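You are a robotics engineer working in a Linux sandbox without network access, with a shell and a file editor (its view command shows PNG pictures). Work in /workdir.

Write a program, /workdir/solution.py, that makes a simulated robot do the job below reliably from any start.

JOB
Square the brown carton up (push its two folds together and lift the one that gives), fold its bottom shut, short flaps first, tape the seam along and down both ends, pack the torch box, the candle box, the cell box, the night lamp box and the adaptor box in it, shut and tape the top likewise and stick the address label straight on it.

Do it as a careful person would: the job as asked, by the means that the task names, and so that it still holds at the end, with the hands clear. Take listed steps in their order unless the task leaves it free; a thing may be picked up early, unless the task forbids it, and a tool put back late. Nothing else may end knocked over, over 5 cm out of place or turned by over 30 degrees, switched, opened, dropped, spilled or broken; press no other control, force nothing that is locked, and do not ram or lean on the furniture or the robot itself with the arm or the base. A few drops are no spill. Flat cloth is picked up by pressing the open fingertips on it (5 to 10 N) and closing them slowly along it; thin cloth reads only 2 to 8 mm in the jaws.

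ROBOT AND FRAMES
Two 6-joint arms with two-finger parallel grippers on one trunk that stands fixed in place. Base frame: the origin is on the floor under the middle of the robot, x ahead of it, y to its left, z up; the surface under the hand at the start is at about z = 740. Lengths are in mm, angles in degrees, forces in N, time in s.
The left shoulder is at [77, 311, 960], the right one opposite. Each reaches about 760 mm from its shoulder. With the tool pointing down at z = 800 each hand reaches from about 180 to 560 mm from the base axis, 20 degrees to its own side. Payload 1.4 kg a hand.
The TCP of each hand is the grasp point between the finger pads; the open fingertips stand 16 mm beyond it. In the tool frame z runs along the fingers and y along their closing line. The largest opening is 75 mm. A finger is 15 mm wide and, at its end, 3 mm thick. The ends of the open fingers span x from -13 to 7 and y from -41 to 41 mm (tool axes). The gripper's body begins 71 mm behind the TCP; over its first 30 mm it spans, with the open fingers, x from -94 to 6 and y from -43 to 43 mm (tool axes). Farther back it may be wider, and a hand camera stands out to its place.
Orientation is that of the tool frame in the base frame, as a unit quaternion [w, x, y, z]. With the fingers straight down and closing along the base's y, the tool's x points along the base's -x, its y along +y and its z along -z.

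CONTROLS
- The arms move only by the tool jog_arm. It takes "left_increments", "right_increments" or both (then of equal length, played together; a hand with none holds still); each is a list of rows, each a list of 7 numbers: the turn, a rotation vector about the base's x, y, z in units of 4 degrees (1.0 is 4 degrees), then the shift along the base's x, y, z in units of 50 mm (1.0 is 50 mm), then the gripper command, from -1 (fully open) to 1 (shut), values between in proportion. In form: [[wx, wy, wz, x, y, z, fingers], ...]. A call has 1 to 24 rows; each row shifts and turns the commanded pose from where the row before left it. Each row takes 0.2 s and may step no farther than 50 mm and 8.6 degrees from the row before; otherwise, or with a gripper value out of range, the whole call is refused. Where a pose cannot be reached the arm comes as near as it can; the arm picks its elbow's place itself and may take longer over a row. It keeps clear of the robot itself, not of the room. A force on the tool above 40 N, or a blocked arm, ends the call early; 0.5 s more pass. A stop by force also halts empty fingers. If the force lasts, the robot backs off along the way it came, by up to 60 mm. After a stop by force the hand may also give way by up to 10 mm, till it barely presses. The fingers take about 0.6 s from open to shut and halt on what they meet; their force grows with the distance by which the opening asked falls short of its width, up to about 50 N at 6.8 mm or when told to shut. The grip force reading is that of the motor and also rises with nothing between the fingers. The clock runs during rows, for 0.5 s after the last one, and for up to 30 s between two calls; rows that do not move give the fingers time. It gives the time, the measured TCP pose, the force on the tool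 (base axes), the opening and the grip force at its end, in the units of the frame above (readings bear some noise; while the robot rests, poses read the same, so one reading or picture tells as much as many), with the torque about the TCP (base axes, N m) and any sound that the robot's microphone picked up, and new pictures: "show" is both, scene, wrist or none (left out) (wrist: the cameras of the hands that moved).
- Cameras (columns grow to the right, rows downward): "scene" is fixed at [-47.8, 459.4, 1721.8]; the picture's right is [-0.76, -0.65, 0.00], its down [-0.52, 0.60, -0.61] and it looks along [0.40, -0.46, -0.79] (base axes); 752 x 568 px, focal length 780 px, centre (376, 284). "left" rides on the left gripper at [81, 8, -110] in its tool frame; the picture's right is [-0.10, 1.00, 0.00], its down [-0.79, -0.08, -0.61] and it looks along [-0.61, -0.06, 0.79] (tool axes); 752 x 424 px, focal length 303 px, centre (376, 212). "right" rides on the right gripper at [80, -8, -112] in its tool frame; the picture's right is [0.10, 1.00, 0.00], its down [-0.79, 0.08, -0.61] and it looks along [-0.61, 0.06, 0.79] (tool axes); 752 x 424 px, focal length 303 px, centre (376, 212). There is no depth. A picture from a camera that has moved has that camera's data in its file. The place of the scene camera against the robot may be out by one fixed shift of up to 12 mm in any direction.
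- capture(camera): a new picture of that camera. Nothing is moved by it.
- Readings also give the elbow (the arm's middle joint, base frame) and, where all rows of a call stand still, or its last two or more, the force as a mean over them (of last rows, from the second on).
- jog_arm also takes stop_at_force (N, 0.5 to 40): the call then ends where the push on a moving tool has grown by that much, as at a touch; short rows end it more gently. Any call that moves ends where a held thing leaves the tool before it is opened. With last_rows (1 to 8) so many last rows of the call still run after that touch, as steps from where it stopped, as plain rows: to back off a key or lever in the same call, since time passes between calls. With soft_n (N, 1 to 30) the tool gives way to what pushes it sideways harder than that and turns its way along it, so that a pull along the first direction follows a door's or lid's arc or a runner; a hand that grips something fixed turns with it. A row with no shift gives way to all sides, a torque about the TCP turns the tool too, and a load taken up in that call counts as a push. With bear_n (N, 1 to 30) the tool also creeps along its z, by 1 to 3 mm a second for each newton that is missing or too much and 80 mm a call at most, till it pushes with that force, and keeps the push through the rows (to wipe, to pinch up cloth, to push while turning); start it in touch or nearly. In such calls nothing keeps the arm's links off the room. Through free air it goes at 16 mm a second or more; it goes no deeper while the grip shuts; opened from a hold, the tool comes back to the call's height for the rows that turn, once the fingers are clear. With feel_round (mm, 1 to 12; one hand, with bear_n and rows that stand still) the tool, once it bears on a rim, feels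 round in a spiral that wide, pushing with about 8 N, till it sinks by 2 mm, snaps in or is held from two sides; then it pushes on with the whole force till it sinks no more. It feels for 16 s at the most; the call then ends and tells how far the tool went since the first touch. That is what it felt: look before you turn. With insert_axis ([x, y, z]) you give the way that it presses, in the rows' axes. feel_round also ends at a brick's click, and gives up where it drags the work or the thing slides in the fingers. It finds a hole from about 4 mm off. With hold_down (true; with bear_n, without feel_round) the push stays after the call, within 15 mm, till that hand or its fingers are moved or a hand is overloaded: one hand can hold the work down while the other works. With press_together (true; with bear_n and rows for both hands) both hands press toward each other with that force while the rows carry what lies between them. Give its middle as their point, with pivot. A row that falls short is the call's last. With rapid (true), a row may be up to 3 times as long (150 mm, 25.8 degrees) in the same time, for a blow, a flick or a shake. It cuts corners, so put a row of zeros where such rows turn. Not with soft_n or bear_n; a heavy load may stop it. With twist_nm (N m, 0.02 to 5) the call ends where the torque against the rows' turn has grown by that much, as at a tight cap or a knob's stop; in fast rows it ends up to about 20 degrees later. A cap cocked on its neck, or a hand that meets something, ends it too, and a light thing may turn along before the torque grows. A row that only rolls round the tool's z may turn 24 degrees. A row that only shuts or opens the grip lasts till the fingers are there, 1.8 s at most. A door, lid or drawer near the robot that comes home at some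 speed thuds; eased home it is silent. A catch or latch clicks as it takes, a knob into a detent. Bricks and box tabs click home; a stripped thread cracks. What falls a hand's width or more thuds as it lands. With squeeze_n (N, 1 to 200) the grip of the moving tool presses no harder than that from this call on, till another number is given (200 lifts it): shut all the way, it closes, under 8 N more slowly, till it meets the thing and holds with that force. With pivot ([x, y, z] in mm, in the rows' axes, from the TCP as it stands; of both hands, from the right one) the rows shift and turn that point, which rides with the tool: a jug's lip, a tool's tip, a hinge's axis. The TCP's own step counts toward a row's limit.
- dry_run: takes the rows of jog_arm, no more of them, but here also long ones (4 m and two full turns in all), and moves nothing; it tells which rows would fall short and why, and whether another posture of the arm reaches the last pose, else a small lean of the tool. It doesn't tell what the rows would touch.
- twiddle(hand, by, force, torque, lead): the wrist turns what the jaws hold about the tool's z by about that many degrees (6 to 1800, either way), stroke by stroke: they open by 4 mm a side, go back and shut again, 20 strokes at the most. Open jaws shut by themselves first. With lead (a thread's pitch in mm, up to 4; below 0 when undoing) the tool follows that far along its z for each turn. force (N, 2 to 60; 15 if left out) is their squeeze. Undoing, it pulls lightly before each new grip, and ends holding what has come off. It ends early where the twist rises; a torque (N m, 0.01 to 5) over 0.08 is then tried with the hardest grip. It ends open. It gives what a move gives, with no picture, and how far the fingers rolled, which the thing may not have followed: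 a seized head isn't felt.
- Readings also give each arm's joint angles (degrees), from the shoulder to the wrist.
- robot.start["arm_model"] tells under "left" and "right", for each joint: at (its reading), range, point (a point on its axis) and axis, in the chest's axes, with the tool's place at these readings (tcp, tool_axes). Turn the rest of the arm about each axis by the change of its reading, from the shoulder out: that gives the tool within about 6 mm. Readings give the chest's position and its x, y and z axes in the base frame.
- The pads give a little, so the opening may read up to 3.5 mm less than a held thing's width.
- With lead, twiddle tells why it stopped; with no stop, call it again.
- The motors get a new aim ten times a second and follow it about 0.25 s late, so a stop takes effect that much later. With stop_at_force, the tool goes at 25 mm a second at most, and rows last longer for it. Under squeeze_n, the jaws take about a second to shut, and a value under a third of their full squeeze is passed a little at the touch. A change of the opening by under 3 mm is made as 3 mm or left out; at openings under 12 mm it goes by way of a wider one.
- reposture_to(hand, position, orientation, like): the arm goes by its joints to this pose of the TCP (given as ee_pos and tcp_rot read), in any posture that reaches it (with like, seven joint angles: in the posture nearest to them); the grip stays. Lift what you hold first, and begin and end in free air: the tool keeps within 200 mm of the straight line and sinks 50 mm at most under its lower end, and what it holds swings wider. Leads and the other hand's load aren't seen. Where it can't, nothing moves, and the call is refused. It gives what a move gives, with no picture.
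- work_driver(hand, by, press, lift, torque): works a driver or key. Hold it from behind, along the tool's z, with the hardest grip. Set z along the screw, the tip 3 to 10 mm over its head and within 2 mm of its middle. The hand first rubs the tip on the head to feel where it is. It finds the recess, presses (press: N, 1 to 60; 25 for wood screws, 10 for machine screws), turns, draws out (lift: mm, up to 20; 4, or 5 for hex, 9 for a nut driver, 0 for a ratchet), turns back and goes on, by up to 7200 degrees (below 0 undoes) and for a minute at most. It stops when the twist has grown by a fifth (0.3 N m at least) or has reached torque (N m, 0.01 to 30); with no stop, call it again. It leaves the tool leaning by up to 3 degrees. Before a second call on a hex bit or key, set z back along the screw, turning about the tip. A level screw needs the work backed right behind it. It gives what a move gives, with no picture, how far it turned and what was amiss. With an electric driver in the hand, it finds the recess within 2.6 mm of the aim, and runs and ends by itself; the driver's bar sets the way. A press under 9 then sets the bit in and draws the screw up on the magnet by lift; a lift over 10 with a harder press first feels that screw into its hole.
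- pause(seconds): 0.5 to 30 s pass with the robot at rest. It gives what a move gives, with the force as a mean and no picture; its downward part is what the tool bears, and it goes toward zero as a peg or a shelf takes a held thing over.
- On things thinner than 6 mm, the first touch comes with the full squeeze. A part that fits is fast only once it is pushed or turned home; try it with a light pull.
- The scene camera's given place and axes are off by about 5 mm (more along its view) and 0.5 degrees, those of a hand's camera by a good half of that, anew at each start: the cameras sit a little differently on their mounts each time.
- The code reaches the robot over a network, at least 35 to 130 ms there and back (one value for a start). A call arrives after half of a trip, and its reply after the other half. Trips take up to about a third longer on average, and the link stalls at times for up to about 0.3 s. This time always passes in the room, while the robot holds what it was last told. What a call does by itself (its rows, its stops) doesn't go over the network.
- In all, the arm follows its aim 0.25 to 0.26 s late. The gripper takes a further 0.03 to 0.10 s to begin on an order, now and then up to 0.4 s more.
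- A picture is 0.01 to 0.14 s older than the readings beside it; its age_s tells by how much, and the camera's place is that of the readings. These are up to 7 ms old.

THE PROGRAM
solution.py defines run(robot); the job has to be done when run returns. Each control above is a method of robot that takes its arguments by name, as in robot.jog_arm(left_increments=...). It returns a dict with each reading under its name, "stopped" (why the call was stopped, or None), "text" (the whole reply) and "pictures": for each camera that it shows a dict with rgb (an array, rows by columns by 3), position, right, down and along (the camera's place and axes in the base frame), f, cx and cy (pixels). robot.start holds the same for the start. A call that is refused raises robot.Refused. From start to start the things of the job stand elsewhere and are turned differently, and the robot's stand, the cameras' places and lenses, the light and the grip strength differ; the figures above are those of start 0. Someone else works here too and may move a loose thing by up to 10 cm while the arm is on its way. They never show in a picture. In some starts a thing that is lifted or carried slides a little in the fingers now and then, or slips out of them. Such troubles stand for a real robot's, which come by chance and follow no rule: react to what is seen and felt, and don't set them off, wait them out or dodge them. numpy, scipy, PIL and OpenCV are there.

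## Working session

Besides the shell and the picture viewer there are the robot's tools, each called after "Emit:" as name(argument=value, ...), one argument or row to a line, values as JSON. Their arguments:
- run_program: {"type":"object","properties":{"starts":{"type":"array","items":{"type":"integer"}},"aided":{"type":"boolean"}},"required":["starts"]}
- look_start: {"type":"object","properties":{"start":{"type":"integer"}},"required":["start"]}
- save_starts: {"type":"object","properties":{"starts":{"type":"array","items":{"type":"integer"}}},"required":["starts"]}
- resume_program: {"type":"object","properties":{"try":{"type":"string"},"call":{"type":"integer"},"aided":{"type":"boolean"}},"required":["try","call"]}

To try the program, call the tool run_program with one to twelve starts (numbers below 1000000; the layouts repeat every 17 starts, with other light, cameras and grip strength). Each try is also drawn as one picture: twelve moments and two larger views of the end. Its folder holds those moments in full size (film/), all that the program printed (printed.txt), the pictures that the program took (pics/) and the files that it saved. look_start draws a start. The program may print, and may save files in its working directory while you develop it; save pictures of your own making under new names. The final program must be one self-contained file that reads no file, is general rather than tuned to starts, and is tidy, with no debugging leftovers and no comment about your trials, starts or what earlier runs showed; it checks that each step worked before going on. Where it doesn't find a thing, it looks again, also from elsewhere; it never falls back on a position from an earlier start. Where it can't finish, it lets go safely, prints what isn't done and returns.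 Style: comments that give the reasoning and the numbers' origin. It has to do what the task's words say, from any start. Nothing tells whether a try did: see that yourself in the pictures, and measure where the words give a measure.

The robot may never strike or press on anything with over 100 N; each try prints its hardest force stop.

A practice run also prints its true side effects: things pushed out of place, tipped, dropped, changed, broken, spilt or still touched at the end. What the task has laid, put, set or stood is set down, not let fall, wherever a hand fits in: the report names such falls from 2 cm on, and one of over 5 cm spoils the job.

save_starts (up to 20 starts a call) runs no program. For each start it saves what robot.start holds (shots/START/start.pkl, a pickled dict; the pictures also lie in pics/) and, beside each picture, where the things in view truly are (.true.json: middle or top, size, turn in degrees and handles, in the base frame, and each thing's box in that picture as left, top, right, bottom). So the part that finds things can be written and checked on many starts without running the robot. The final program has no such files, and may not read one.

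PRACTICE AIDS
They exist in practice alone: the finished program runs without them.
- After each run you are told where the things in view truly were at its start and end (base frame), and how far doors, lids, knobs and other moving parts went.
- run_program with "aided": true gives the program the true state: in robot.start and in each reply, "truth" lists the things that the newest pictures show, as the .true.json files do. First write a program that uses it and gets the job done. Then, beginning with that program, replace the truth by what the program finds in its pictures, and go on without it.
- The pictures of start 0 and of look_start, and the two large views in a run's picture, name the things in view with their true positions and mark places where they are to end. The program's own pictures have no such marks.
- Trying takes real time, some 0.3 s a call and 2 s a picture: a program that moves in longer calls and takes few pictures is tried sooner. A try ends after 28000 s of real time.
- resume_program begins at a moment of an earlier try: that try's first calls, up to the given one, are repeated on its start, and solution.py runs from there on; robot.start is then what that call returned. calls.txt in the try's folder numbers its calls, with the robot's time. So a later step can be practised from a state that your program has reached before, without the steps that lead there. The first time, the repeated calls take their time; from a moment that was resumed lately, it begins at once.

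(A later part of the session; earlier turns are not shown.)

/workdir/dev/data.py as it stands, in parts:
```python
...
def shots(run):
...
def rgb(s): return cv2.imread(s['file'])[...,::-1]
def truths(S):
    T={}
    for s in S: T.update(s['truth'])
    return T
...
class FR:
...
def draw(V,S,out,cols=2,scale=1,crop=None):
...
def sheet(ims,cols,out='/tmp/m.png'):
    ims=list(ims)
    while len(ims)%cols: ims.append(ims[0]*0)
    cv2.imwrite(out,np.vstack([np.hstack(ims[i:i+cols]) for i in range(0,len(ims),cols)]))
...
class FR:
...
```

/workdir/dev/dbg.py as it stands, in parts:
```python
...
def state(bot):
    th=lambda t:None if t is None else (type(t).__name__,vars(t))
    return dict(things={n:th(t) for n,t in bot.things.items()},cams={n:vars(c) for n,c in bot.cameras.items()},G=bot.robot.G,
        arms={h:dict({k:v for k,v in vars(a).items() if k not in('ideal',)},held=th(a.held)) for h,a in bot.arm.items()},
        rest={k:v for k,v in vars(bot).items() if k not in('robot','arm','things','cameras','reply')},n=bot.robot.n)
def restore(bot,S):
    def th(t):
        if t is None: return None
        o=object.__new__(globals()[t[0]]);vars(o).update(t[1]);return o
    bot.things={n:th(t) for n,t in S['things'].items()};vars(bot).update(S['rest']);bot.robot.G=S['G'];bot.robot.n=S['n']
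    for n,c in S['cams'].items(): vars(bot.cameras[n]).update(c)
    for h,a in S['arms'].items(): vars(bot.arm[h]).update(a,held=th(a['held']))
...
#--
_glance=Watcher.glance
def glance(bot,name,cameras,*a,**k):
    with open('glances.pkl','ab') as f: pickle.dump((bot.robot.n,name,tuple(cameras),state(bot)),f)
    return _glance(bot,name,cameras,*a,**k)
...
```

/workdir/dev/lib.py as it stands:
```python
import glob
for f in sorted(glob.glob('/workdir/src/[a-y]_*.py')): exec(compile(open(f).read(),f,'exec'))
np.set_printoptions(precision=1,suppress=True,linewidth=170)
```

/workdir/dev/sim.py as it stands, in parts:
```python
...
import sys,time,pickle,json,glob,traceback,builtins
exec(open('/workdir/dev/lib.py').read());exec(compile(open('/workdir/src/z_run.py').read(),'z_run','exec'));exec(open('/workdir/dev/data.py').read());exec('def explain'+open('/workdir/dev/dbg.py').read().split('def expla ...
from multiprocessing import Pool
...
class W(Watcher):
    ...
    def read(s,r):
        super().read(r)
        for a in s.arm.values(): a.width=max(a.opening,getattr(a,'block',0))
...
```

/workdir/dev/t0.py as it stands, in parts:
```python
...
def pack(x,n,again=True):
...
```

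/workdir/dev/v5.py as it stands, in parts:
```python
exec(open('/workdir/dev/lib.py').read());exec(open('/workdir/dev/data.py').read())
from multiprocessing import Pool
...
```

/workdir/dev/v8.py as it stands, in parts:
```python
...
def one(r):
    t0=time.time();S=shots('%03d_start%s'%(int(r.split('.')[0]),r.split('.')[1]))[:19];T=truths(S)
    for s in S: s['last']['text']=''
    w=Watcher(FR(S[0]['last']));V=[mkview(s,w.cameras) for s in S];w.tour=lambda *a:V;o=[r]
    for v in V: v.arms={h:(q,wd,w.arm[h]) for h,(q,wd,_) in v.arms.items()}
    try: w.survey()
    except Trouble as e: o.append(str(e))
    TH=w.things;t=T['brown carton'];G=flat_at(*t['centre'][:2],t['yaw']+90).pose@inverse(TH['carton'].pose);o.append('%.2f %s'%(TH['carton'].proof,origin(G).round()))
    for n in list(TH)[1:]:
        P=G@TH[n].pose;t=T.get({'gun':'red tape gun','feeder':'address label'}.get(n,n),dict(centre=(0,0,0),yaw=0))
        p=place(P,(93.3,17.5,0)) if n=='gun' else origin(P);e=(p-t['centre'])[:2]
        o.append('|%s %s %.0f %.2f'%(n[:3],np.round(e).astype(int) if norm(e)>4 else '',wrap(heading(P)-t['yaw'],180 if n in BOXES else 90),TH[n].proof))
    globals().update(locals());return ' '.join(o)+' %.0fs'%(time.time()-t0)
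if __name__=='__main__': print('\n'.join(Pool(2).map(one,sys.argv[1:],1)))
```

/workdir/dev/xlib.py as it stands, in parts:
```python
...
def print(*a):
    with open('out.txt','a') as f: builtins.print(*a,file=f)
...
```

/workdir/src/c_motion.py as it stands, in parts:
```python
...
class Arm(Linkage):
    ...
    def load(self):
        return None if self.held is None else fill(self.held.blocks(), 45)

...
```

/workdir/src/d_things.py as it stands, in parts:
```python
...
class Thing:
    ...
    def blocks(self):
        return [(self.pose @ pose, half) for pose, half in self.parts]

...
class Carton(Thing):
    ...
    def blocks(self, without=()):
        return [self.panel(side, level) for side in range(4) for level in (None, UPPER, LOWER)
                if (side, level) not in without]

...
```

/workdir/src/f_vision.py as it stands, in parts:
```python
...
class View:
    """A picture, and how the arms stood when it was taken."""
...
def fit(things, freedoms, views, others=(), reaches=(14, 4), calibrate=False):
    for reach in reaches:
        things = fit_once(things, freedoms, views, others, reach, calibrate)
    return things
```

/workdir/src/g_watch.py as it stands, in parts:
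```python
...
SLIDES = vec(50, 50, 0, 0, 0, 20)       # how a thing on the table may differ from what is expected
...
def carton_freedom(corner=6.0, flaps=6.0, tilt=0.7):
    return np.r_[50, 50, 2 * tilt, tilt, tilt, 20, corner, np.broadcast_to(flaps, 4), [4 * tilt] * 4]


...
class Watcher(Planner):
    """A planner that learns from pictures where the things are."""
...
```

View /tmp/m1.png

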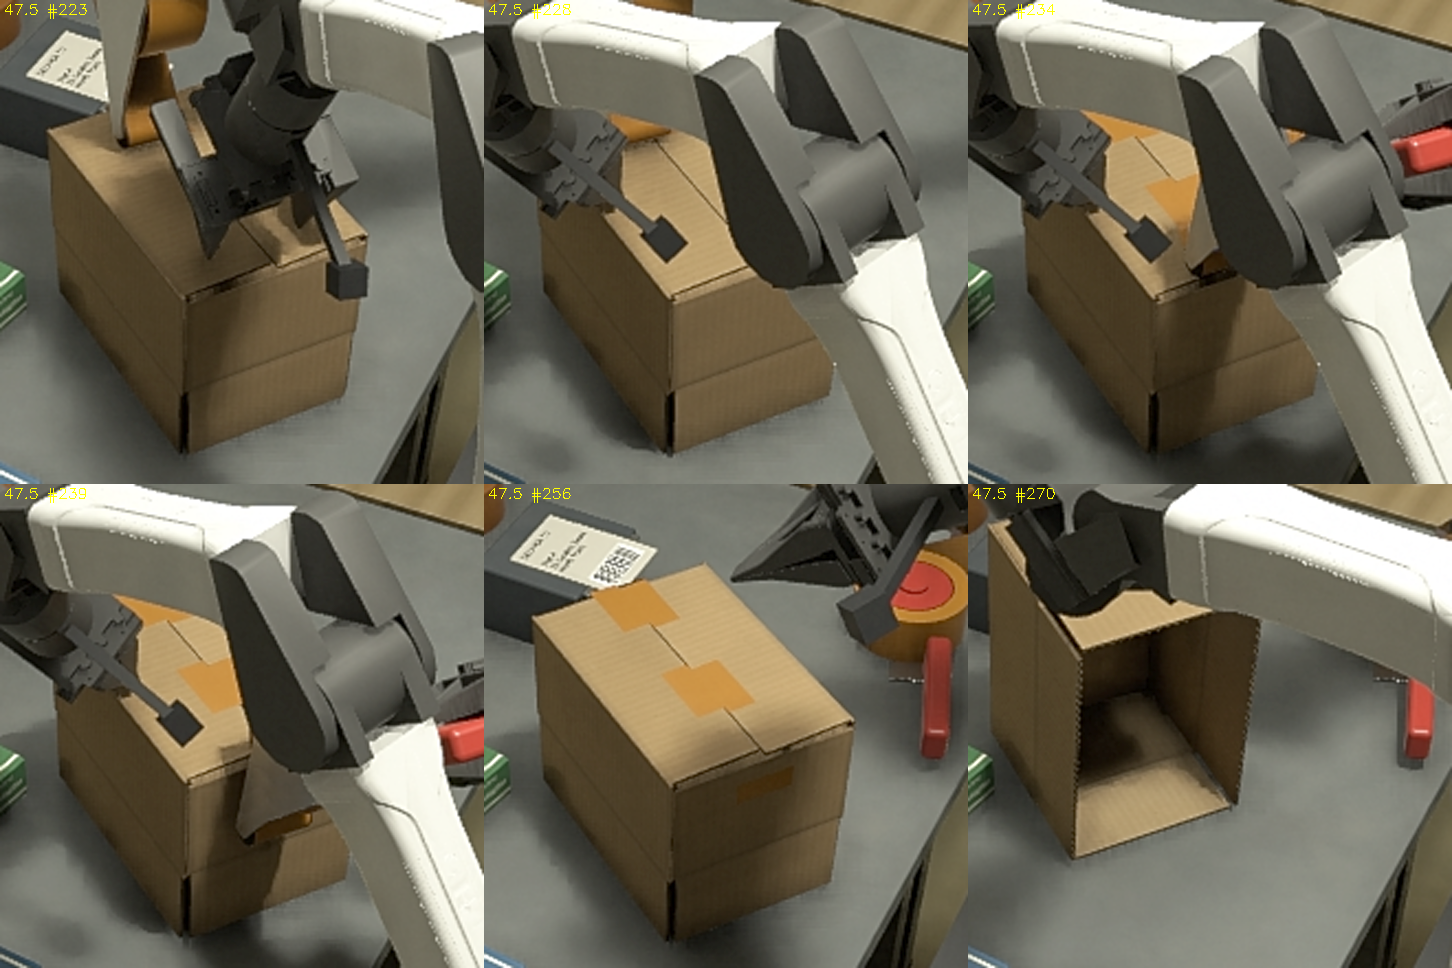

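View /tmp/m.png

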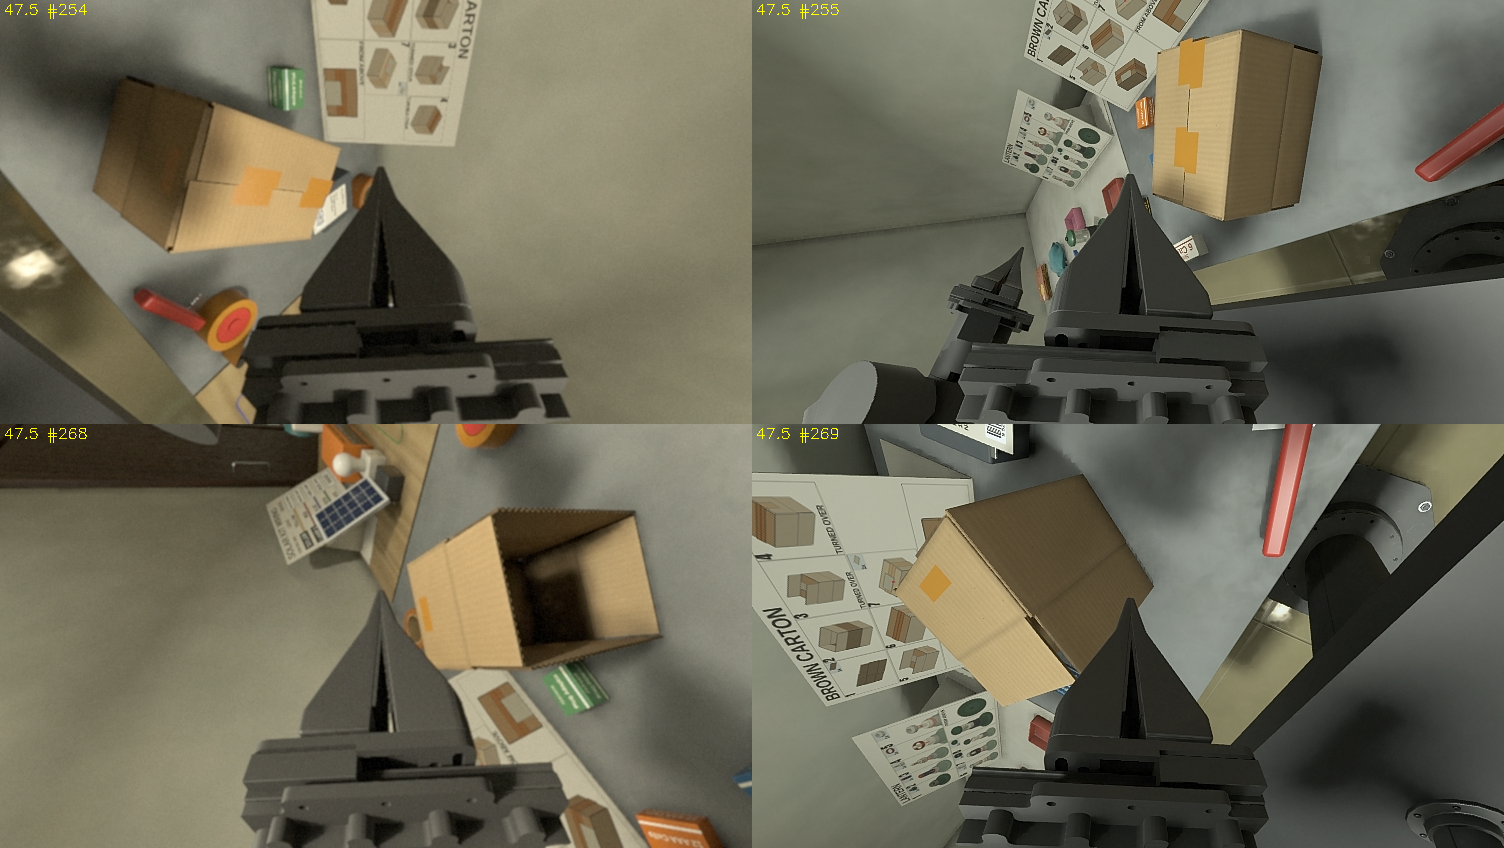

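```bash
cd /workdir && cat dev/e26.py; grep -n "def tape" -A45 dev/t1.py dev/t0.py | cut -c1-220 | head -70; python - <<'E'
import pickle
f=open('/workdir/runs/047_start5/shots.pkl','rb')
while True:
    try: s=pickle.load(f)
    except EOFError: break
    t=s['truth'].get('red tape gun')
    if t and 196<=s['n']<250: print(s['n'],s['camera'],{k:v for k,v in t.items() if k not in('name','box')})
E
```

```text
def run(robot):
    x = X(robot);L,R=x.arm['left'],x.arm['right'];L.opening=0
    c=x.things['carton']=Carton(shift(444,22,866)@rz(-25)@shift(0,-76.75,0));c.flaps[UPPER]=90
    H2=shift(340,-450,769)@rz(60)
    C=c.pose@up(54.5);holdgun(x,GRASP);gstep(x,C,-102,16,54)
    x.go(left=up(30)@L.pose)
    P=press_top(x,C,[R.pose,gunat(C,-40,12,55),gunat(C,-126,-45,40)],18)
    gstep(x,C,-102,12,54,(0,-6),0);gstep(x,C,-110,12,46,(0,-5),0)
    gstep(x,C,-110,16,42,(0,0),0);gstep(x,C,-142,16,40,(0,0),0);gstep(x,C,-145,-22,40,(0,0),1);gstep(x,C,-143,-20,40,(0,0),1)
    for z in (-20,-35,-50): gstep(x,C,-133,z,40,(3.5,0),0)
    gstep(x,C,-160,-55,50,(0,0),0);gstep(x,C,-180,-50,70,(0,0),0);gstep(x,C,-190,-20,80,(0,0),0);gstep(x,C,-190,30,80,(0,0),0);gstep(x,C,-190,70,80,(0,0),0)
    x.go(left=P(40));x.travel('left',shift(400,250,1020)@ry(-40)@DOWN,opening=75)
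    x.travel('right',up(50)@H2@GRASP,150);x.settle({'right':up(15)@H2@GRASP});x.go(40,right=H2@GRASP);R.weight=NO_PUSH;R.load=None;x.relax('right');x.go(40,right=H2@GRASP);x.fingers('right',75);x.go(right=up(70)@H2@GRASP);x.things['gun']=gun_at(H2)
    peek(x,place(C,(-110,0,-20)),-40,30,h='right',dist=230);x.travel('right',shift(330,-400,1000)@ry(-30)@DOWN)
    peek(x,place(C,(60,-30,0)),-90,-20,dist=270);x.shot('scene')
    half(x)
196 scene {'centre': [334.0, -298.0, 769.0], 'size': [307.0, 125.0, 58.0], 'yaw': -72.0, 'tilt': 0, 'foot_top_z': [740.0, 798.0], 'handles': [[289.0, -214.0, 769.0]]}
202 left {'centre': [332.0, -297.0, 812.0], 'size': [307.0, 125.0, 58.0], 'yaw': -73.0, 'tilt': 1, 'foot_top_z': [781.0, 842.0], 'handles': [[287.0, -213.0, 813.0]]}
203 scene {'centre': [332.0, -297.0, 812.0], 'size': [307.0, 125.0, 58.0], 'yaw': -73.0, 'tilt': 1, 'foot_top_z': [781.0, 842.0], 'handles': [[287.0, -213.0, 813.0]]}
205 left {'centre': [586.0, -109.0, 1126.0], 'size': [307.0, 125.0, 58.0], 'yaw': -40.0, 'tilt': 90, 'foot_top_z': [969.0, 1283.0], 'handles': [[567.0, -96.0, 1218.0]]}
206 right {'centre': [586.0, -109.0, 1126.0], 'size': [307.0, 125.0, 58.0], 'yaw': -40.0, 'tilt': 90, 'foot_top_z': [969.0, 1283.0], 'handles': [[567.0, -96.0, 1218.0]]}
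207 scene {'centre': [586.0, -109.0, 1126.0], 'size': [307.0, 125.0, 58.0], 'yaw': -40.0, 'tilt': 90, 'foot_top_z': [969.0, 1283.0], 'handles': [[567.0, -96.0, 1218.0]]}
214 scene {'centre': [585.0, -109.0, 1059.0], 'size': [307.0, 125.0, 58.0], 'yaw': -5.0, 'tilt': 93, 'foot_top_z': [900.0, 1217.0], 'handles': [[564.0, -98.0, 1151.0]]}
223 scene {'centre': [483.0, -41.0, 1081.0], 'size': [307.0, 125.0, 58.0], 'yaw': -24.0, 'tilt': 94, 'foot_top_z': [914.0, 1248.0], 'handles': [[443.0, -19.0, 1164.0]]}
228 scene {'centre': [482.0, -41.0, 1081.0], 'size': [307.0, 125.0, 58.0], 'yaw': -24.0, 'tilt': 94, 'foot_top_z': [914.0, 1248.0], 'handles': [[442.0, -18.0, 1164.0]]}
234 scene {'centre': [291.0, 91.0, 1065.0], 'size': [307.0, 125.0, 58.0], 'yaw': -30.0, 'tilt': 95, 'foot_top_z': [912.0, 1219.0], 'handles': [[223.0, 133.0, 1117.0]]}
239 scene {'centre': [269.0, 103.0, 999.0], 'size': [307.0, 125.0, 58.0], 'yaw': -31.0, 'tilt': 94, 'foot_top_z': [845.0, 1153.0], 'handles': [[203.0, 145.0, 1053.0]]}
```

```bash
cd /workdir && cat src/f_vision.py; cat dev/data.py | cut -c1-200
```

```text
# ---------------------------------------------------------------------------------------------
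# Seeing. A thing is first found roughly by its colour; then its outline is laid on the edges in
# the pictures. The same fit measures the errors of the joints' readings and the cameras' mounts.
# ---------------------------------------------------------------------------------------------


def above(value, level, width):
    return 0.5 + 0.5 * np.tanh((value - level) / width)


# How likely a pixel has a colour, from log(red / green), log(green / blue) and log(brightness),
# each less that of the grey table, which takes out the light's and the camera's cast.
COLOURS = {
    "brown": lambda u, v, w: above(u, 0.17, 0.06) * above(v, 0.25, 0.1) * above(-u, -0.6, 0.1),
    "orange": lambda u, v, w: above(u, 0.5, 0.15) * above(v, 0.3, 0.2),
    "yellow": lambda u, v, w: above(v - 2 * np.abs(u - 0.04), 0.3, 0.08),
    "red": lambda u, v, w: above(u - v, 0.45, 0.2),
    "green": lambda u, v, w: above(-u, 0.12, 0.1) * above(v, 0.15, 0.1),
    "blue": lambda u, v, w: above(-u - v, 0.35, 0.2) * above(-v, 0.05, 0.08),
    "white": lambda u, v, w: above(w, 0.35, 0.25) * above(-u - v, -0.45, 0.12),
    "grey": lambda u, v, w: above(-np.abs(u + v), -0.15, 0.05) * above(-np.abs(w), -0.45, 0.15),
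    "black": lambda u, v, w: above(-w, 0.6, 0.35),
}
# How far a camera's mount may be out (shift, turn), and for a hand's camera also the base of its
# arm (shift, turn) and the readings of the six joints; after the robot's description.
MOUNT, BASE, JOINTS = slice(0, 6), slice(6, 12), slice(12, 18)
HAND_ERRORS = np.repeat([2.0, 0.3, 8.0, 0.6, 2.0, 2.5], 3)
CAMERA_ERRORS = {"left": HAND_ERRORS, "right": HAND_ERRORS, "scene": np.repeat([8, 0.5, 0, 0, 0, 0], 3)}
JITTER = np.repeat([0.8, 0.2], 3)       # what the play in the joints adds from picture to picture


def sample(image, pixels):
    flat = pixels.reshape(-1, pixels.shape[-2], 2).astype(np.float32)
    return cv2.remap(image, flat, None, cv2.INTER_LINEAR).reshape(pixels.shape[:-1] + image.shape[2:])


def shades_of(rgb):
    """What COLOURS goes by. The 10 grey levels keep the grain in dark places from counting."""
    return np.log(rgb + 10) @ np.float32([[1, 0, 1 / 3], [-1, 1, 1 / 3], [0, -1, 1 / 3]])


def depth_along(eye, rays, blocks):
    """How far each ray (of length 1) runs before it meets one of the blocks."""
    depth = np.full(rays.shape[:-1], np.inf)
    for pose, half in blocks:
        start, way = place(inverse(pose), eye), rays @ pose[:3, :3] + 1e-12
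        a, b = (-half - start) / way, (half - start) / way
        enter, leave = np.minimum(a, b).max(-1), np.maximum(a, b).min(-1)
        depth = np.where((enter < leave) & (enter > 0), np.minimum(depth, enter), depth)
    return depth


class Camera:
    def __init__(self, name):
        self.name = name
        self.errors = np.zeros(18)      # as in CAMERA_ERRORS
        self.grey = None                # the table's colour to this camera
        self.mount = None               # its pose on its hand


class View:
    """A picture, and how the arms stood when it was taken."""

    def __init__(self, camera, picture, arms):
        self.camera, self.focal, self.centre = camera, picture["f"], vec(picture["cx"], picture["cy"]) - 0.5
        self.mount = shift(picture["position"])
        self.mount[:3, :3] = np.transpose([picture[axis] for axis in ("right", "down", "along")])
        if camera.name in arms:
            self.mount = inverse(arms[camera.name].reading) @ self.mount
        self.arms = {hand: (arm.q - arm.offset, arm.width, arm) for hand, arm in arms.items()}
        self.rgb = cv2.GaussianBlur(np.float32(picture["rgb"]), (0, 0), 0.8)
        self.aim()

    def pose_with(self, errors):
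        name = self.camera.name
        pose = self.mount @ twist(errors[MOUNT])
        if name in HANDS:
            pose = Linkage(name, errors[BASE]).tool_pose(self.arms[name][0] + errors[JOINTS]) @ pose
        return pose

    def aim(self):
        """Work out where the camera was, and which pixels the arms leave free."""
        self.pose = self.pose_with(self.camera.errors)
        self.free = np.ones(self.rgb.shape[:2], np.float32)
        balls = [move_balls(inverse(self.pose), fill(BODY[:1], 40) + (0, 0, 0, 12))]
        for hand, (q, width, arm) in self.arms.items():
            if hand == self.camera.name:
                balls.append(move_balls(inverse(self.mount), hand_balls(width)[:-7] + (0, 0, 0, 3)))
            else:
                balls.append(move_balls(inverse(self.pose), arm.balls(q + arm.offset, width) + (0, 0, 0, 18)))
        for x, y, z, radius in np.vstack(balls):
            if z > radius:
                middle = np.int32(self.centre + vec(x, y) * self.focal / z)
                cv2.circle(self.free, middle.tolist(), int(self.focal * radius / z), 0, -1)

    def project(self, points, pose=None):
        local = place_all(inverse(self.pose if pose is None else pose), points)
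        return self.centre + self.focal * local[..., :2] / np.maximum(local[..., 2:], 1)

    def table_shades(self):
        """The shades of the pixels that are neither coloured nor the robot's, on the table."""
        pixels = self.project(vec(*np.meshgrid(np.arange(330, 620, 8), np.arange(-480, 300, 8)), TABLE))
        shades = shades_of(sample(self.rgb, pixels))[sample(self.free, pixels) > 0.99]
        return shades[np.abs(shades[:, 0] + shades[:, 1]) < 0.35]

    def colour(self, name, rgb):
        return COLOURS[name](*np.moveaxis(shades_of(rgb) - np.float32(self.camera.grey), -1, 0))

    def map_of(self, colour):
        """At half size: where the colour shows, and where anything but the robot does."""
        free = self.free[::2, ::2]
        return cv2.blur(np.dstack([self.colour(colour, self.rgb[::2, ::2]) * free, free]), (3, 3))


def find(thing, views, reach, turn, allowed=lambda poses: 1):
    """The thing, moved over the table to where its colours show on it but not round it."""
    looks, middle, marks = thing.but(skin=thing.marks or thing.skin).looks(), origin(thing.pose), []
    for colour in dict(looks):
        blocks = [b for c, b in looks if c == colour]
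        inside = fill(blocks, min(50, max(b[1].max() for b in blocks) / 3))[:, :3] - middle
        centre, size, angle = cv2.minAreaRect(np.float32(corners(blocks) - middle)[:, :2].copy())
        frame = cv2.boxPoints((centre, np.add(size, 24), angle))
        ring = np.linspace(frame, np.roll(frame, 1, 0), 8, endpoint=False).reshape(-1, 2)
        beside = np.argmax(inside[:, 2] - 3 * norm(ring[:, None] - inside[:, :2]), 1)
        ring = vec(*ring.T, inside[beside, 2])      # as high as the thing is next to it
        inside = np.random.default_rng(0).permutation(inside)[:80]
        weights = np.r_[np.ones(len(inside)) / len(inside), -0.8 * np.ones(len(ring)) / len(ring)]
        maps = [view.map_of(colour) for view in views]
        marks.append((np.vstack([inside, ring]), weights, maps))

    def moves(rows):
        return shift(middle) @ shift(rows[..., 0], rows[..., 1], 0) @ rz(rows[..., 2])

    def merit(rows):
        total = 0
        for points, weights, maps in marks:
            points = place_all(moves(rows), points)
            sums = sum(sample(m, view.project(points) / 2) for m, view in zip(maps, views))
            total = total + sums[..., 0] / (sums[..., 1] + 1) @ weights    # a mean over who sees it
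        return total * allowed(moves(rows) @ shift(-middle) @ thing.pose)

    most = np.r_[np.broadcast_to(reach, 2), turn]
    row, _ = search(merit, -most, most, int(300 + most[0] * most[1] / 50), 6)
    close = np.minimum(most, (40, 40, 90))
    row, _ = search(merit, row - close, row + close, 300, 9)
    return thing.but(pose=moves(row) @ shift(-middle) @ thing.pose)


class Outline:
    """Points on the outline of a thing in one view, and the edges that cross near each."""

    def __init__(self, thing, view, others, reach):
        self.view, eye, looks = view, origin(view.pose), thing.looks()
        rows = []       # (frame's number, point, tangent, outward) in that frame
        for number, (_, (pose, half)) in enumerate(looks):
            seen_from = place(inverse(pose), eye)
            for along, a, b, i, j in [(k, (k + 1) % 3, (k + 2) % 3, i, j)
                                      for k in range(3) for i in (-1, 1) for j in (-1, 1)]:
                # An edge is on the outline where just one of its two faces is turned to the camera.
                if half[along] > 5 and (i * seen_from[a] > half[a]) != (j * seen_from[b] > half[b]):
                    tangent, outward = np.eye(3)[along], i * np.eye(3)[a] + j * np.eye(3)[b]
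                    for t in np.linspace(3 - half[along], half[along] - 3, int(2 + half[along] ** 0.6)):
                        rows.append(np.r_[number, outward * half + t * tangent, tangent, outward])
        for middle, radius in thing.rims:
            if place(inverse(thing.pose), eye)[2] > middle[2] + 20:
                for turned in rz(np.linspace(0, 360, int(6 + radius / 2), endpoint=False)):
                    rows.append(np.r_[-1, middle + radius * turned[:3, 0], turned[:3, 1], turned[:3, 0]])
        rows = np.reshape(rows, (-1, 10))
        self.numbers, self.local = rows[:, 0].astype(int), rows[:, 1:4]
        frames, points = self.frames(thing)[self.numbers], self.points(self.frames(thing))
        across = unit(np.cross(points - eye, rotate(frames, rows[:, 4:7])))
        across *= np.sign((across * rotate(frames, rows[:, 7:])).sum(-1))[:, None]

        def behind(step, blocks):
            return depth_along(eye, unit(points + step * across - eye), blocks) - norm(points - eye)

        # An edge in front of the thing itself counts if it stands well off it, and off the outline.
        close, wide = (behind(step, [b for _, b in looks]) for step in (0.7, 7))
        outer = np.isinf(close) & (self.numbers >= 0)
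        inner = (close > 12) & (wide > 12) & np.isfinite(wide) | (self.numbers < 0)
        pixels = view.project(points)
        tangents = unit(view.project(points + rotate(frames, rows[:, 4:7])) - pixels)
        normals = tangents[:, ::-1] * (1, -1)
        normals *= np.sign(((view.project(points + across) - pixels) * normals).sum(-1))[:, None]
        keep = (outer & np.isinf(wide) | inner & ~outer) & (behind(1, others) > -3)
        keep &= sample(view.free, pixels[:, None] + normals[:, None] * [[-4], [4]]).min(-1) > 0.99
        self.numbers, self.local, self.pixels, self.normals = (
            a[keep] for a in (self.numbers, self.local, pixels, normals))
        if keep.any():
            self.scan(tangents[keep], outer[keep], np.array([c for c, _ in looks])[self.numbers],
                      int(3 + reach * view.focal / norm(points - eye).mean()), min(0.4, 2 / reach))

    def scan(self, tangents, outer, colours, reach, stray):
        """Across each point: where the picture changes most (`at`, in pixels) and how clearly.

        An edge where the thing's colour does not end counts by `stray` only."""
        steps = np.arange(-reach - 3, reach + 4)
        line = self.pixels[:, None] + self.normals[:, None] * steps[:, None]
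        rgb = sum(sample(self.view.rgb, line + t * tangents[:, None]) for t in (-2, 0, 2)) / 3
        shades = shades_of(rgb)
        change = norm(rgb[:, 2:] - rgb[:, :-2])
        before, here, after = change[:, 1:-3], change[:, 2:-2], change[:, 3:-1]
        self.at = steps[3:-3] + 0.5 * (after - before) / np.maximum(2 * here - before - after, 1e-6)
        # Brightness counts for less than colour, since shadows change it too.
        contrast = norm((shades[:, 4:-2] - shades[:, 2:-4]) * (1, 1, 0.4))
        free = sample(self.view.free, line) > 0.99
        self.clear = (here >= before) * (here > after) * free[:, :-6] * free[:, 6:] / (1 + 0.01 / (contrast**2 + 1e-9))
        for colour in set(colours[outer]):
            has = self.view.colour(colour, rgb)
            right = outer & (colours == colour)
            self.clear[right] *= (stray + 1.2 * has[:, :-6] * (1 - has[:, 6:]))[right]

    @staticmethod
    def frames(thing):
        return np.array([pose for _, (pose, _) in thing.looks()] + [thing.pose])

    def points(self, frames):
        return place(frames[self.numbers], self.local)

    def offsets(self, frames, pose):
        """By how many pixels the points move outward, with the thing and the camera placed so."""
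        return ((self.view.project(self.points(frames), pose) - self.pixels) * self.normals).sum(-1)

    def match(self, offsets, blur):
        """The edge that each point is drawn to, and how surely (0 to 1) there is one."""
        pull = self.clear * np.exp(-0.5 * np.minimum(((self.at - offsets[:, None]) / blur) ** 2, 50))
        total = pull.sum(-1) + 1e-9
        return (pull * self.at).sum(-1) / total, total / (total + 0.15)


def fit_once(things, freedoms, views, others, reach, calibrate):
    """Move the things' outlines onto the edges within `reach` mm of them.

    The unknowns, each in units of how far it may be out, are the things' freedoms, a jitter for
    each view and, to calibrate, the cameras' errors. The outlines are linear in them."""
    cameras = list(dict.fromkeys(v.camera for v in views)) if calibrate else []
    ends = np.cumsum([0] + [len(f) for f in freedoms] + [6] * len(views) + [18] * len(cameras))
    columns = {id(key): slice(a, b) for key, a, b in zip(things + views + cameras, ends, ends[1:])}
    tiny, outlines, expected = 0.01, [], np.zeros(ends[-1])
    for camera in cameras:
        expected[columns[id(camera)]] = -camera.errors / np.maximum(CAMERA_ERRORS[camera.name], 1e-9)
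    for thing, freedom in zip(things, freedoms):
        frames = Outline.frames(thing)
        nudged = [Outline.frames(thing.varied(by)) if by.any() else frames for by in tiny * np.diag(freedom)]
        hiding = list(others) + [b for t in things if t is not thing for b in t.blocks()]
        for view in views:
            line = Outline(thing, view, hiding, reach)
            if len(line.pixels) < 5:
                continue
            line.thing, line.slopes = thing, np.zeros((ends[-1], len(line.pixels)))
            line.slopes[columns[id(thing)]] = [line.offsets(f, view.pose) / tiny for f in nudged]
            line.slopes[columns[id(view)]] = [line.offsets(frames, view.pose @ twist(by)) / tiny
                                              for by in tiny * np.diag(JITTER)]
            if calibrate:
                line.slopes[columns[id(view.camera)]] = [
                    line.offsets(frames, view.pose_with(view.camera.errors + by)) / tiny
                    for by in tiny * np.diag(CAMERA_ERRORS[view.camera.name])]
            outlines.append(line)
    unknowns = np.zeros(ends[-1])
    for share in np.linspace(1, 0, 14):
        normal, right = np.eye(ends[-1]), expected.copy()
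        for line in outlines:
            widest = line.at.shape[1] / 4
            blur = max(1.0, widest / 5) ** (1 - share) * widest ** share
            edge, sure = line.match(unknowns @ line.slopes, blur)
            normal += (line.slopes * sure) @ line.slopes.T / (1 + blur) ** 2
            right += (line.slopes * sure) @ edge / (1 + blur) ** 2
        unknowns = np.linalg.solve(normal, right)
    for camera in cameras:
        camera.errors = camera.errors + unknowns[columns[id(camera)]] * CAMERA_ERRORS[camera.name]
    for view in views if calibrate else ():
        view.aim()
    for view in views: view.jitter = unknowns[columns[id(view)]] * JITTER  # DEBUG
    fit_once.lines = [(l, unknowns @ l.slopes) for l in outlines]  # DEBUG
    doubts, fitted = np.sqrt(np.diag(inverse(normal))), []
    for thing, freedom in zip(things, freedoms):
        hits = [line.match(unknowns @ line.slopes, 1.2)[1] > 0.4 for line in outlines if line.thing is thing]
        fitted.append(thing.varied(unknowns[columns[id(thing)]] * freedom))
        fitted[-1].proof = np.concatenate(hits + [[False] * 5]).mean()  # the share of it that showed
        fitted[-1].doubt = doubts[columns[id(thing)]] * freedom
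    return fitted


def fit(things, freedoms, views, others=(), reaches=(14, 4), calibrate=False):
    for reach in reaches:
        things = fit_once(things, freedoms, views, others, reach, calibrate)
    return things


import pickle,glob,os
def shots(run):
    d=f'/workdir/runs/{run}';o=[];f=open(d+'/shots.pkl','rb')
    try:
        while 1: o.append(pickle.load(f))
    except EOFError: pass
    P=sorted(glob.glob(d+'/pics/*.png'),key=lambda p:int(os.path.basename(p).split('_')[0]))[-len(o):]
    for s,p in zip(o,P):
        assert s['camera'] in os.path.basename(p),(s['n'],p);s['file']=p
    return o
def rgb(s): return cv2.imread(s['file'])[...,::-1]
def truths(S):
    T={}
    for s in S: T.update(s['truth'])
    return T
R40=[f'040_start{i}' for i in (0,1,2,3,4,6,7,8,9,10,11,13)]
import time
log=lambda *a:None
explain=lambda *a:None
class FR:
    def __init__(s,last): s.start=last
def mkview(s,cams):
    return View(cams[s['camera']],dict(s['pic'],rgb=rgb(s)),Motion(FR(s['last'])).arm)
def flat_at(x,y,yaw):
    c=Carton(np.eye(4),2.);P=shift(x,y,TABLE+CARD)@rz(yaw)@np.array([[0,0,-1,0],[-1,0,0,0],[0,1,0,0],[0,0,0,1.]])
    c.pose=P@shift(-origin(c.wall(RIGHT)));return c
def draw(V,S,out,cols=2,scale=1,crop=None):
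    ims=[]
    for v,s in zip(V,S):
        im=cv2.resize(cv2.imread(s['file']),None,fx=scale,fy=scale,interpolation=cv2.INTER_CUBIC);pts=[]
        for l,o in fit_once.lines:
            if l.view is v:
                for p,ok in zip(l.pixels+l.normals*o[:,None],l.match(o,1.2)[1]>.4): cv2.circle(im,np.int32(np.round((p+.5)*scale-.5)).tolist(),1,(0,255,0) if ok else (255,0,255),-1);pts.append(p*scale
        if crop:
            if not pts: continue
            im=cv2.getRectSubPix(im,crop,tuple(np.mean(pts,0).round()))
        else: im=im[:int(424*scale)] if im.shape[0]<=424*scale+1 else im[int(72*scale):int(72*scale)+int(424*scale)]
        ims.append(im)
    while len(ims)%cols: ims.append(ims[0]*0)
    cv2.imwrite(out,np.vstack([np.hstack(ims[i:i+cols]) for i in range(0,len(ims),cols)]))
ON=vec(50,50,0,0,0,20);ONC=np.r_[ON,[0]*9]
def survey_views(r):
    S=shots(r);T=truths(S);S=[S[0]]+[S[1+12*k+i] for k in (0,1) for i in (0,1,2,3,4,7,8,9,10)]
    cams={n:Camera(n) for n in CAMERA_ERRORS};V=[mkview(s,cams) for s in S]
    for c in cams.values(): c.grey=np.median(np.vstack([v.table_shades() for v in V if v.camera is c]),0)
    return S,T,cams,V
def surveyed(r):
    S,T,cams,V=survey_views(r);TH,E=pickle.load(open(f'/tmp/{r}.pkl','rb'))
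    for n,k in cams.items(): k.errors=E[n]
    for v in V: v.aim()
    return S,T,cams,V,TH
def wire(im,v,blocks,scale=1,col=(0,255,0),off=(0,0)):
    for b in blocks:
        P=np.int32(np.round(((v.project(corners([b]))+.5)*scale-.5-off)*16))
        for i in range(8):
            for k in (1,2,4):
                if not i&k: cv2.line(im,P[i].tolist(),P[i|k].tolist(),col,1,cv2.LINE_AA,4)
def closeups(V,S,pt,size,px,blocks=(),n=99):
    o=[]
    for v,s in zip(V,S):
        p=v.project(np.array([pt]))[0];z=place(inverse(v.pose),pt)[2]
        if z>50 and 40<p[0]<712 and 30<p[1]<v.free.shape[0]-30 and v.free[int(p[1]),int(p[0])]:
            k=px/(size*v.focal/z);off=(p+.5)*k-px/2;im=cv2.warpAffine(cv2.imread(s['file']),np.array([[k,0,(k-1)/2-off[0]],[0,k,(k-1)/2-off[1]]]),(px,px),flags=cv2.INTER_CUBIC)
            im=np.uint8(255*(im/255.)**.7);wire(im,v,blocks,k,off=off);o.append((z,im))
    return [im for z,im in sorted(o,key=lambda a:a[0])[:n]]
def sheet(ims,cols,out='/tmp/m.png'):
    ims=list(ims)
    while len(ims)%cols: ims.append(ims[0]*0)
    cv2.imwrite(out,np.vstack([np.hstack(ims[i:i+cols]) for i in range(0,len(ims),cols)]))
Motion_anchor=Motion.anchor
class FR:
    class Refused(Exception): pass
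    def __init__(s,last): s.start=dict(last,text='')
    def reposture_to(s,**k): return s.start
```

```bash
cd /workdir && export OMP_NUM_THREADS=1 OPENBLAS_NUM_THREADS=1 && cat > dev/gl.py <<'E'
"""replay glances: python dev/gl.py 47.5:307,310 ... (draws /tmp/m.png) | 47.5 [name-part] (all, no drawing; prints only bad ones)"""
import sys
exec(open('/workdir/dev/lib.py').read());exec(open('/workdir/dev/dbg.py').read().split('\n#--')[0]);exec(open('/workdir/dev/data.py').read())
LINES=[];log=lambda *a:LINES.append(' '.join(str(round(float(x),1) if isinstance(x,(float,np.floating)) else x) for x in a))
def runname(a): r,s=a.split('.');return '%03d_start%s'%(int(r),s)
def glances(run):
    f=open(f'/workdir/runs/{run}/glances.pkl','rb');o=[]
    try:
        while 1: o.append(pickle.load(f))
    except EOFError: return o
def replay_bot(run,g,S):
    n,name,cams,st=g[:4];ss=[S[n+1+i] for i in range(len(cams))]
    r=FR(ss[0]['last']);b=Watcher(r);restore(b,st);r.T=truths([s for k,s in S.items() if k<=n+len(cams)]);r.n=n+len(cams);V=[]
    def view(c):
        s=[s for s in ss if s['camera']==c][0];V.append(View(b.cameras[c],dict(s['pic'],rgb=rgb(s)),b.arm));return V[-1]
    b.view=view;return b,V,ss
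def unpack(v):
    if isinstance(v,tuple) and v and v[0]=='thing':
        o=object.__new__(globals()[v[1]]);vars(o).update(v[2]);return o
    return [unpack(x) for x in v] if isinstance(v,list) else v
if __name__=='__main__':
  ims=[];parts=[a for a in sys.argv[1:] if not a[0].isdigit()]
  for a in [a for a in sys.argv[1:] if a[0].isdigit()]:
    run=runname(a.split(':')[0]);S={s['n']:s for s in shots(run)};want=[int(k) for k in a.split(':')[1].split(',')] if ':' in a else None;P=[]
    for g in glances(run):
        n,name,cams=g[:3]
        if want and n+len(cams) not in want or parts and not any(p in name for p in parts): continue
        b,V,ss=replay_bot(run,g,S);args=unpack(g[4]) if len(g)>4 else [carton_freedom(6,15)]*(name=='carton')
        got=[];_j=judge;judge=lambda b,n,t:(got.append(t),_j(b,n,t));ok=b.glance(name,cams,*args);judge=_j;P.append(got[-1].proof)
        if want or not ok or P[-1]<.78: print(a.split(':')[0],ok,' '.join(LINES[-1].split())[:170])
        if want:
            fit([got[-1]],[args[0] if args else SLIDES],V,b.blocks(name,'table'),(4,));k=1 if name in('carton',) else 2 if name=='gun' else 2.2
            draw(V,ss,'/tmp/g.png',len(V),k,(400,330));im=cv2.imread('/tmp/g.png');ims+=[i for i in np.split(im,im.shape[1]//400,1) if i.any()]
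    if not want: print(a,len(P),np.round(np.percentile(P,(0,10,50)),2).tolist() if P else '')
  if ims: sheet(ims,4)
E
python - <<'E'
s=open('/workdir/dev/dbg.py').read()
s=s.replace("pickle.dump((bot.robot.n,name,tuple(cameras),state(bot)),f)","pickle.dump((bot.robot.n,name,tuple(cameras),state(bot),pack(list(a))),f)").replace("_glance=Watcher.glance","def pack(v): return ('thing',type(v).__name__,vars(v)) if isinstance(v,Thing) else [pack(x) for x in v] if isinstance(v,list) else v\n_glance=Watcher.glance")
open('/workdir/dev/dbg.py','w').write(s)
E
python dev/gl.py 47.5:307,310,313,316,324,288
```

```text
47.5 True see #288 torch box 0.83 [408. 400. 759.] -9.2 err [-1. 3. 0.] -0.9 tilt 0
47.5 False see #307 candle box 0.51 [290. 277. 755.] -87.1 err [-1. -9. 0.] 0.2 tilt 0
47.5 False see #310 candle box 0.52 [287. 290. 755.] -86.8 err [-3. 3. 0.] 0.5 tilt 0
47.5 False see #313 candle box 0.69 [290. 287. 755.] -87.0 err [-1. 1. 0.] 0.3 tilt 0
47.5 False see #316 candle box 0.54 [289. 289. 755.] -86.6 err [-2. 3. 0.] 0.7 tilt 0
47.5 False see #324 candle box 0.68 [290. 289. 755.] -87.0 err [-1. 2. 0.] 0.3 tilt 0
```

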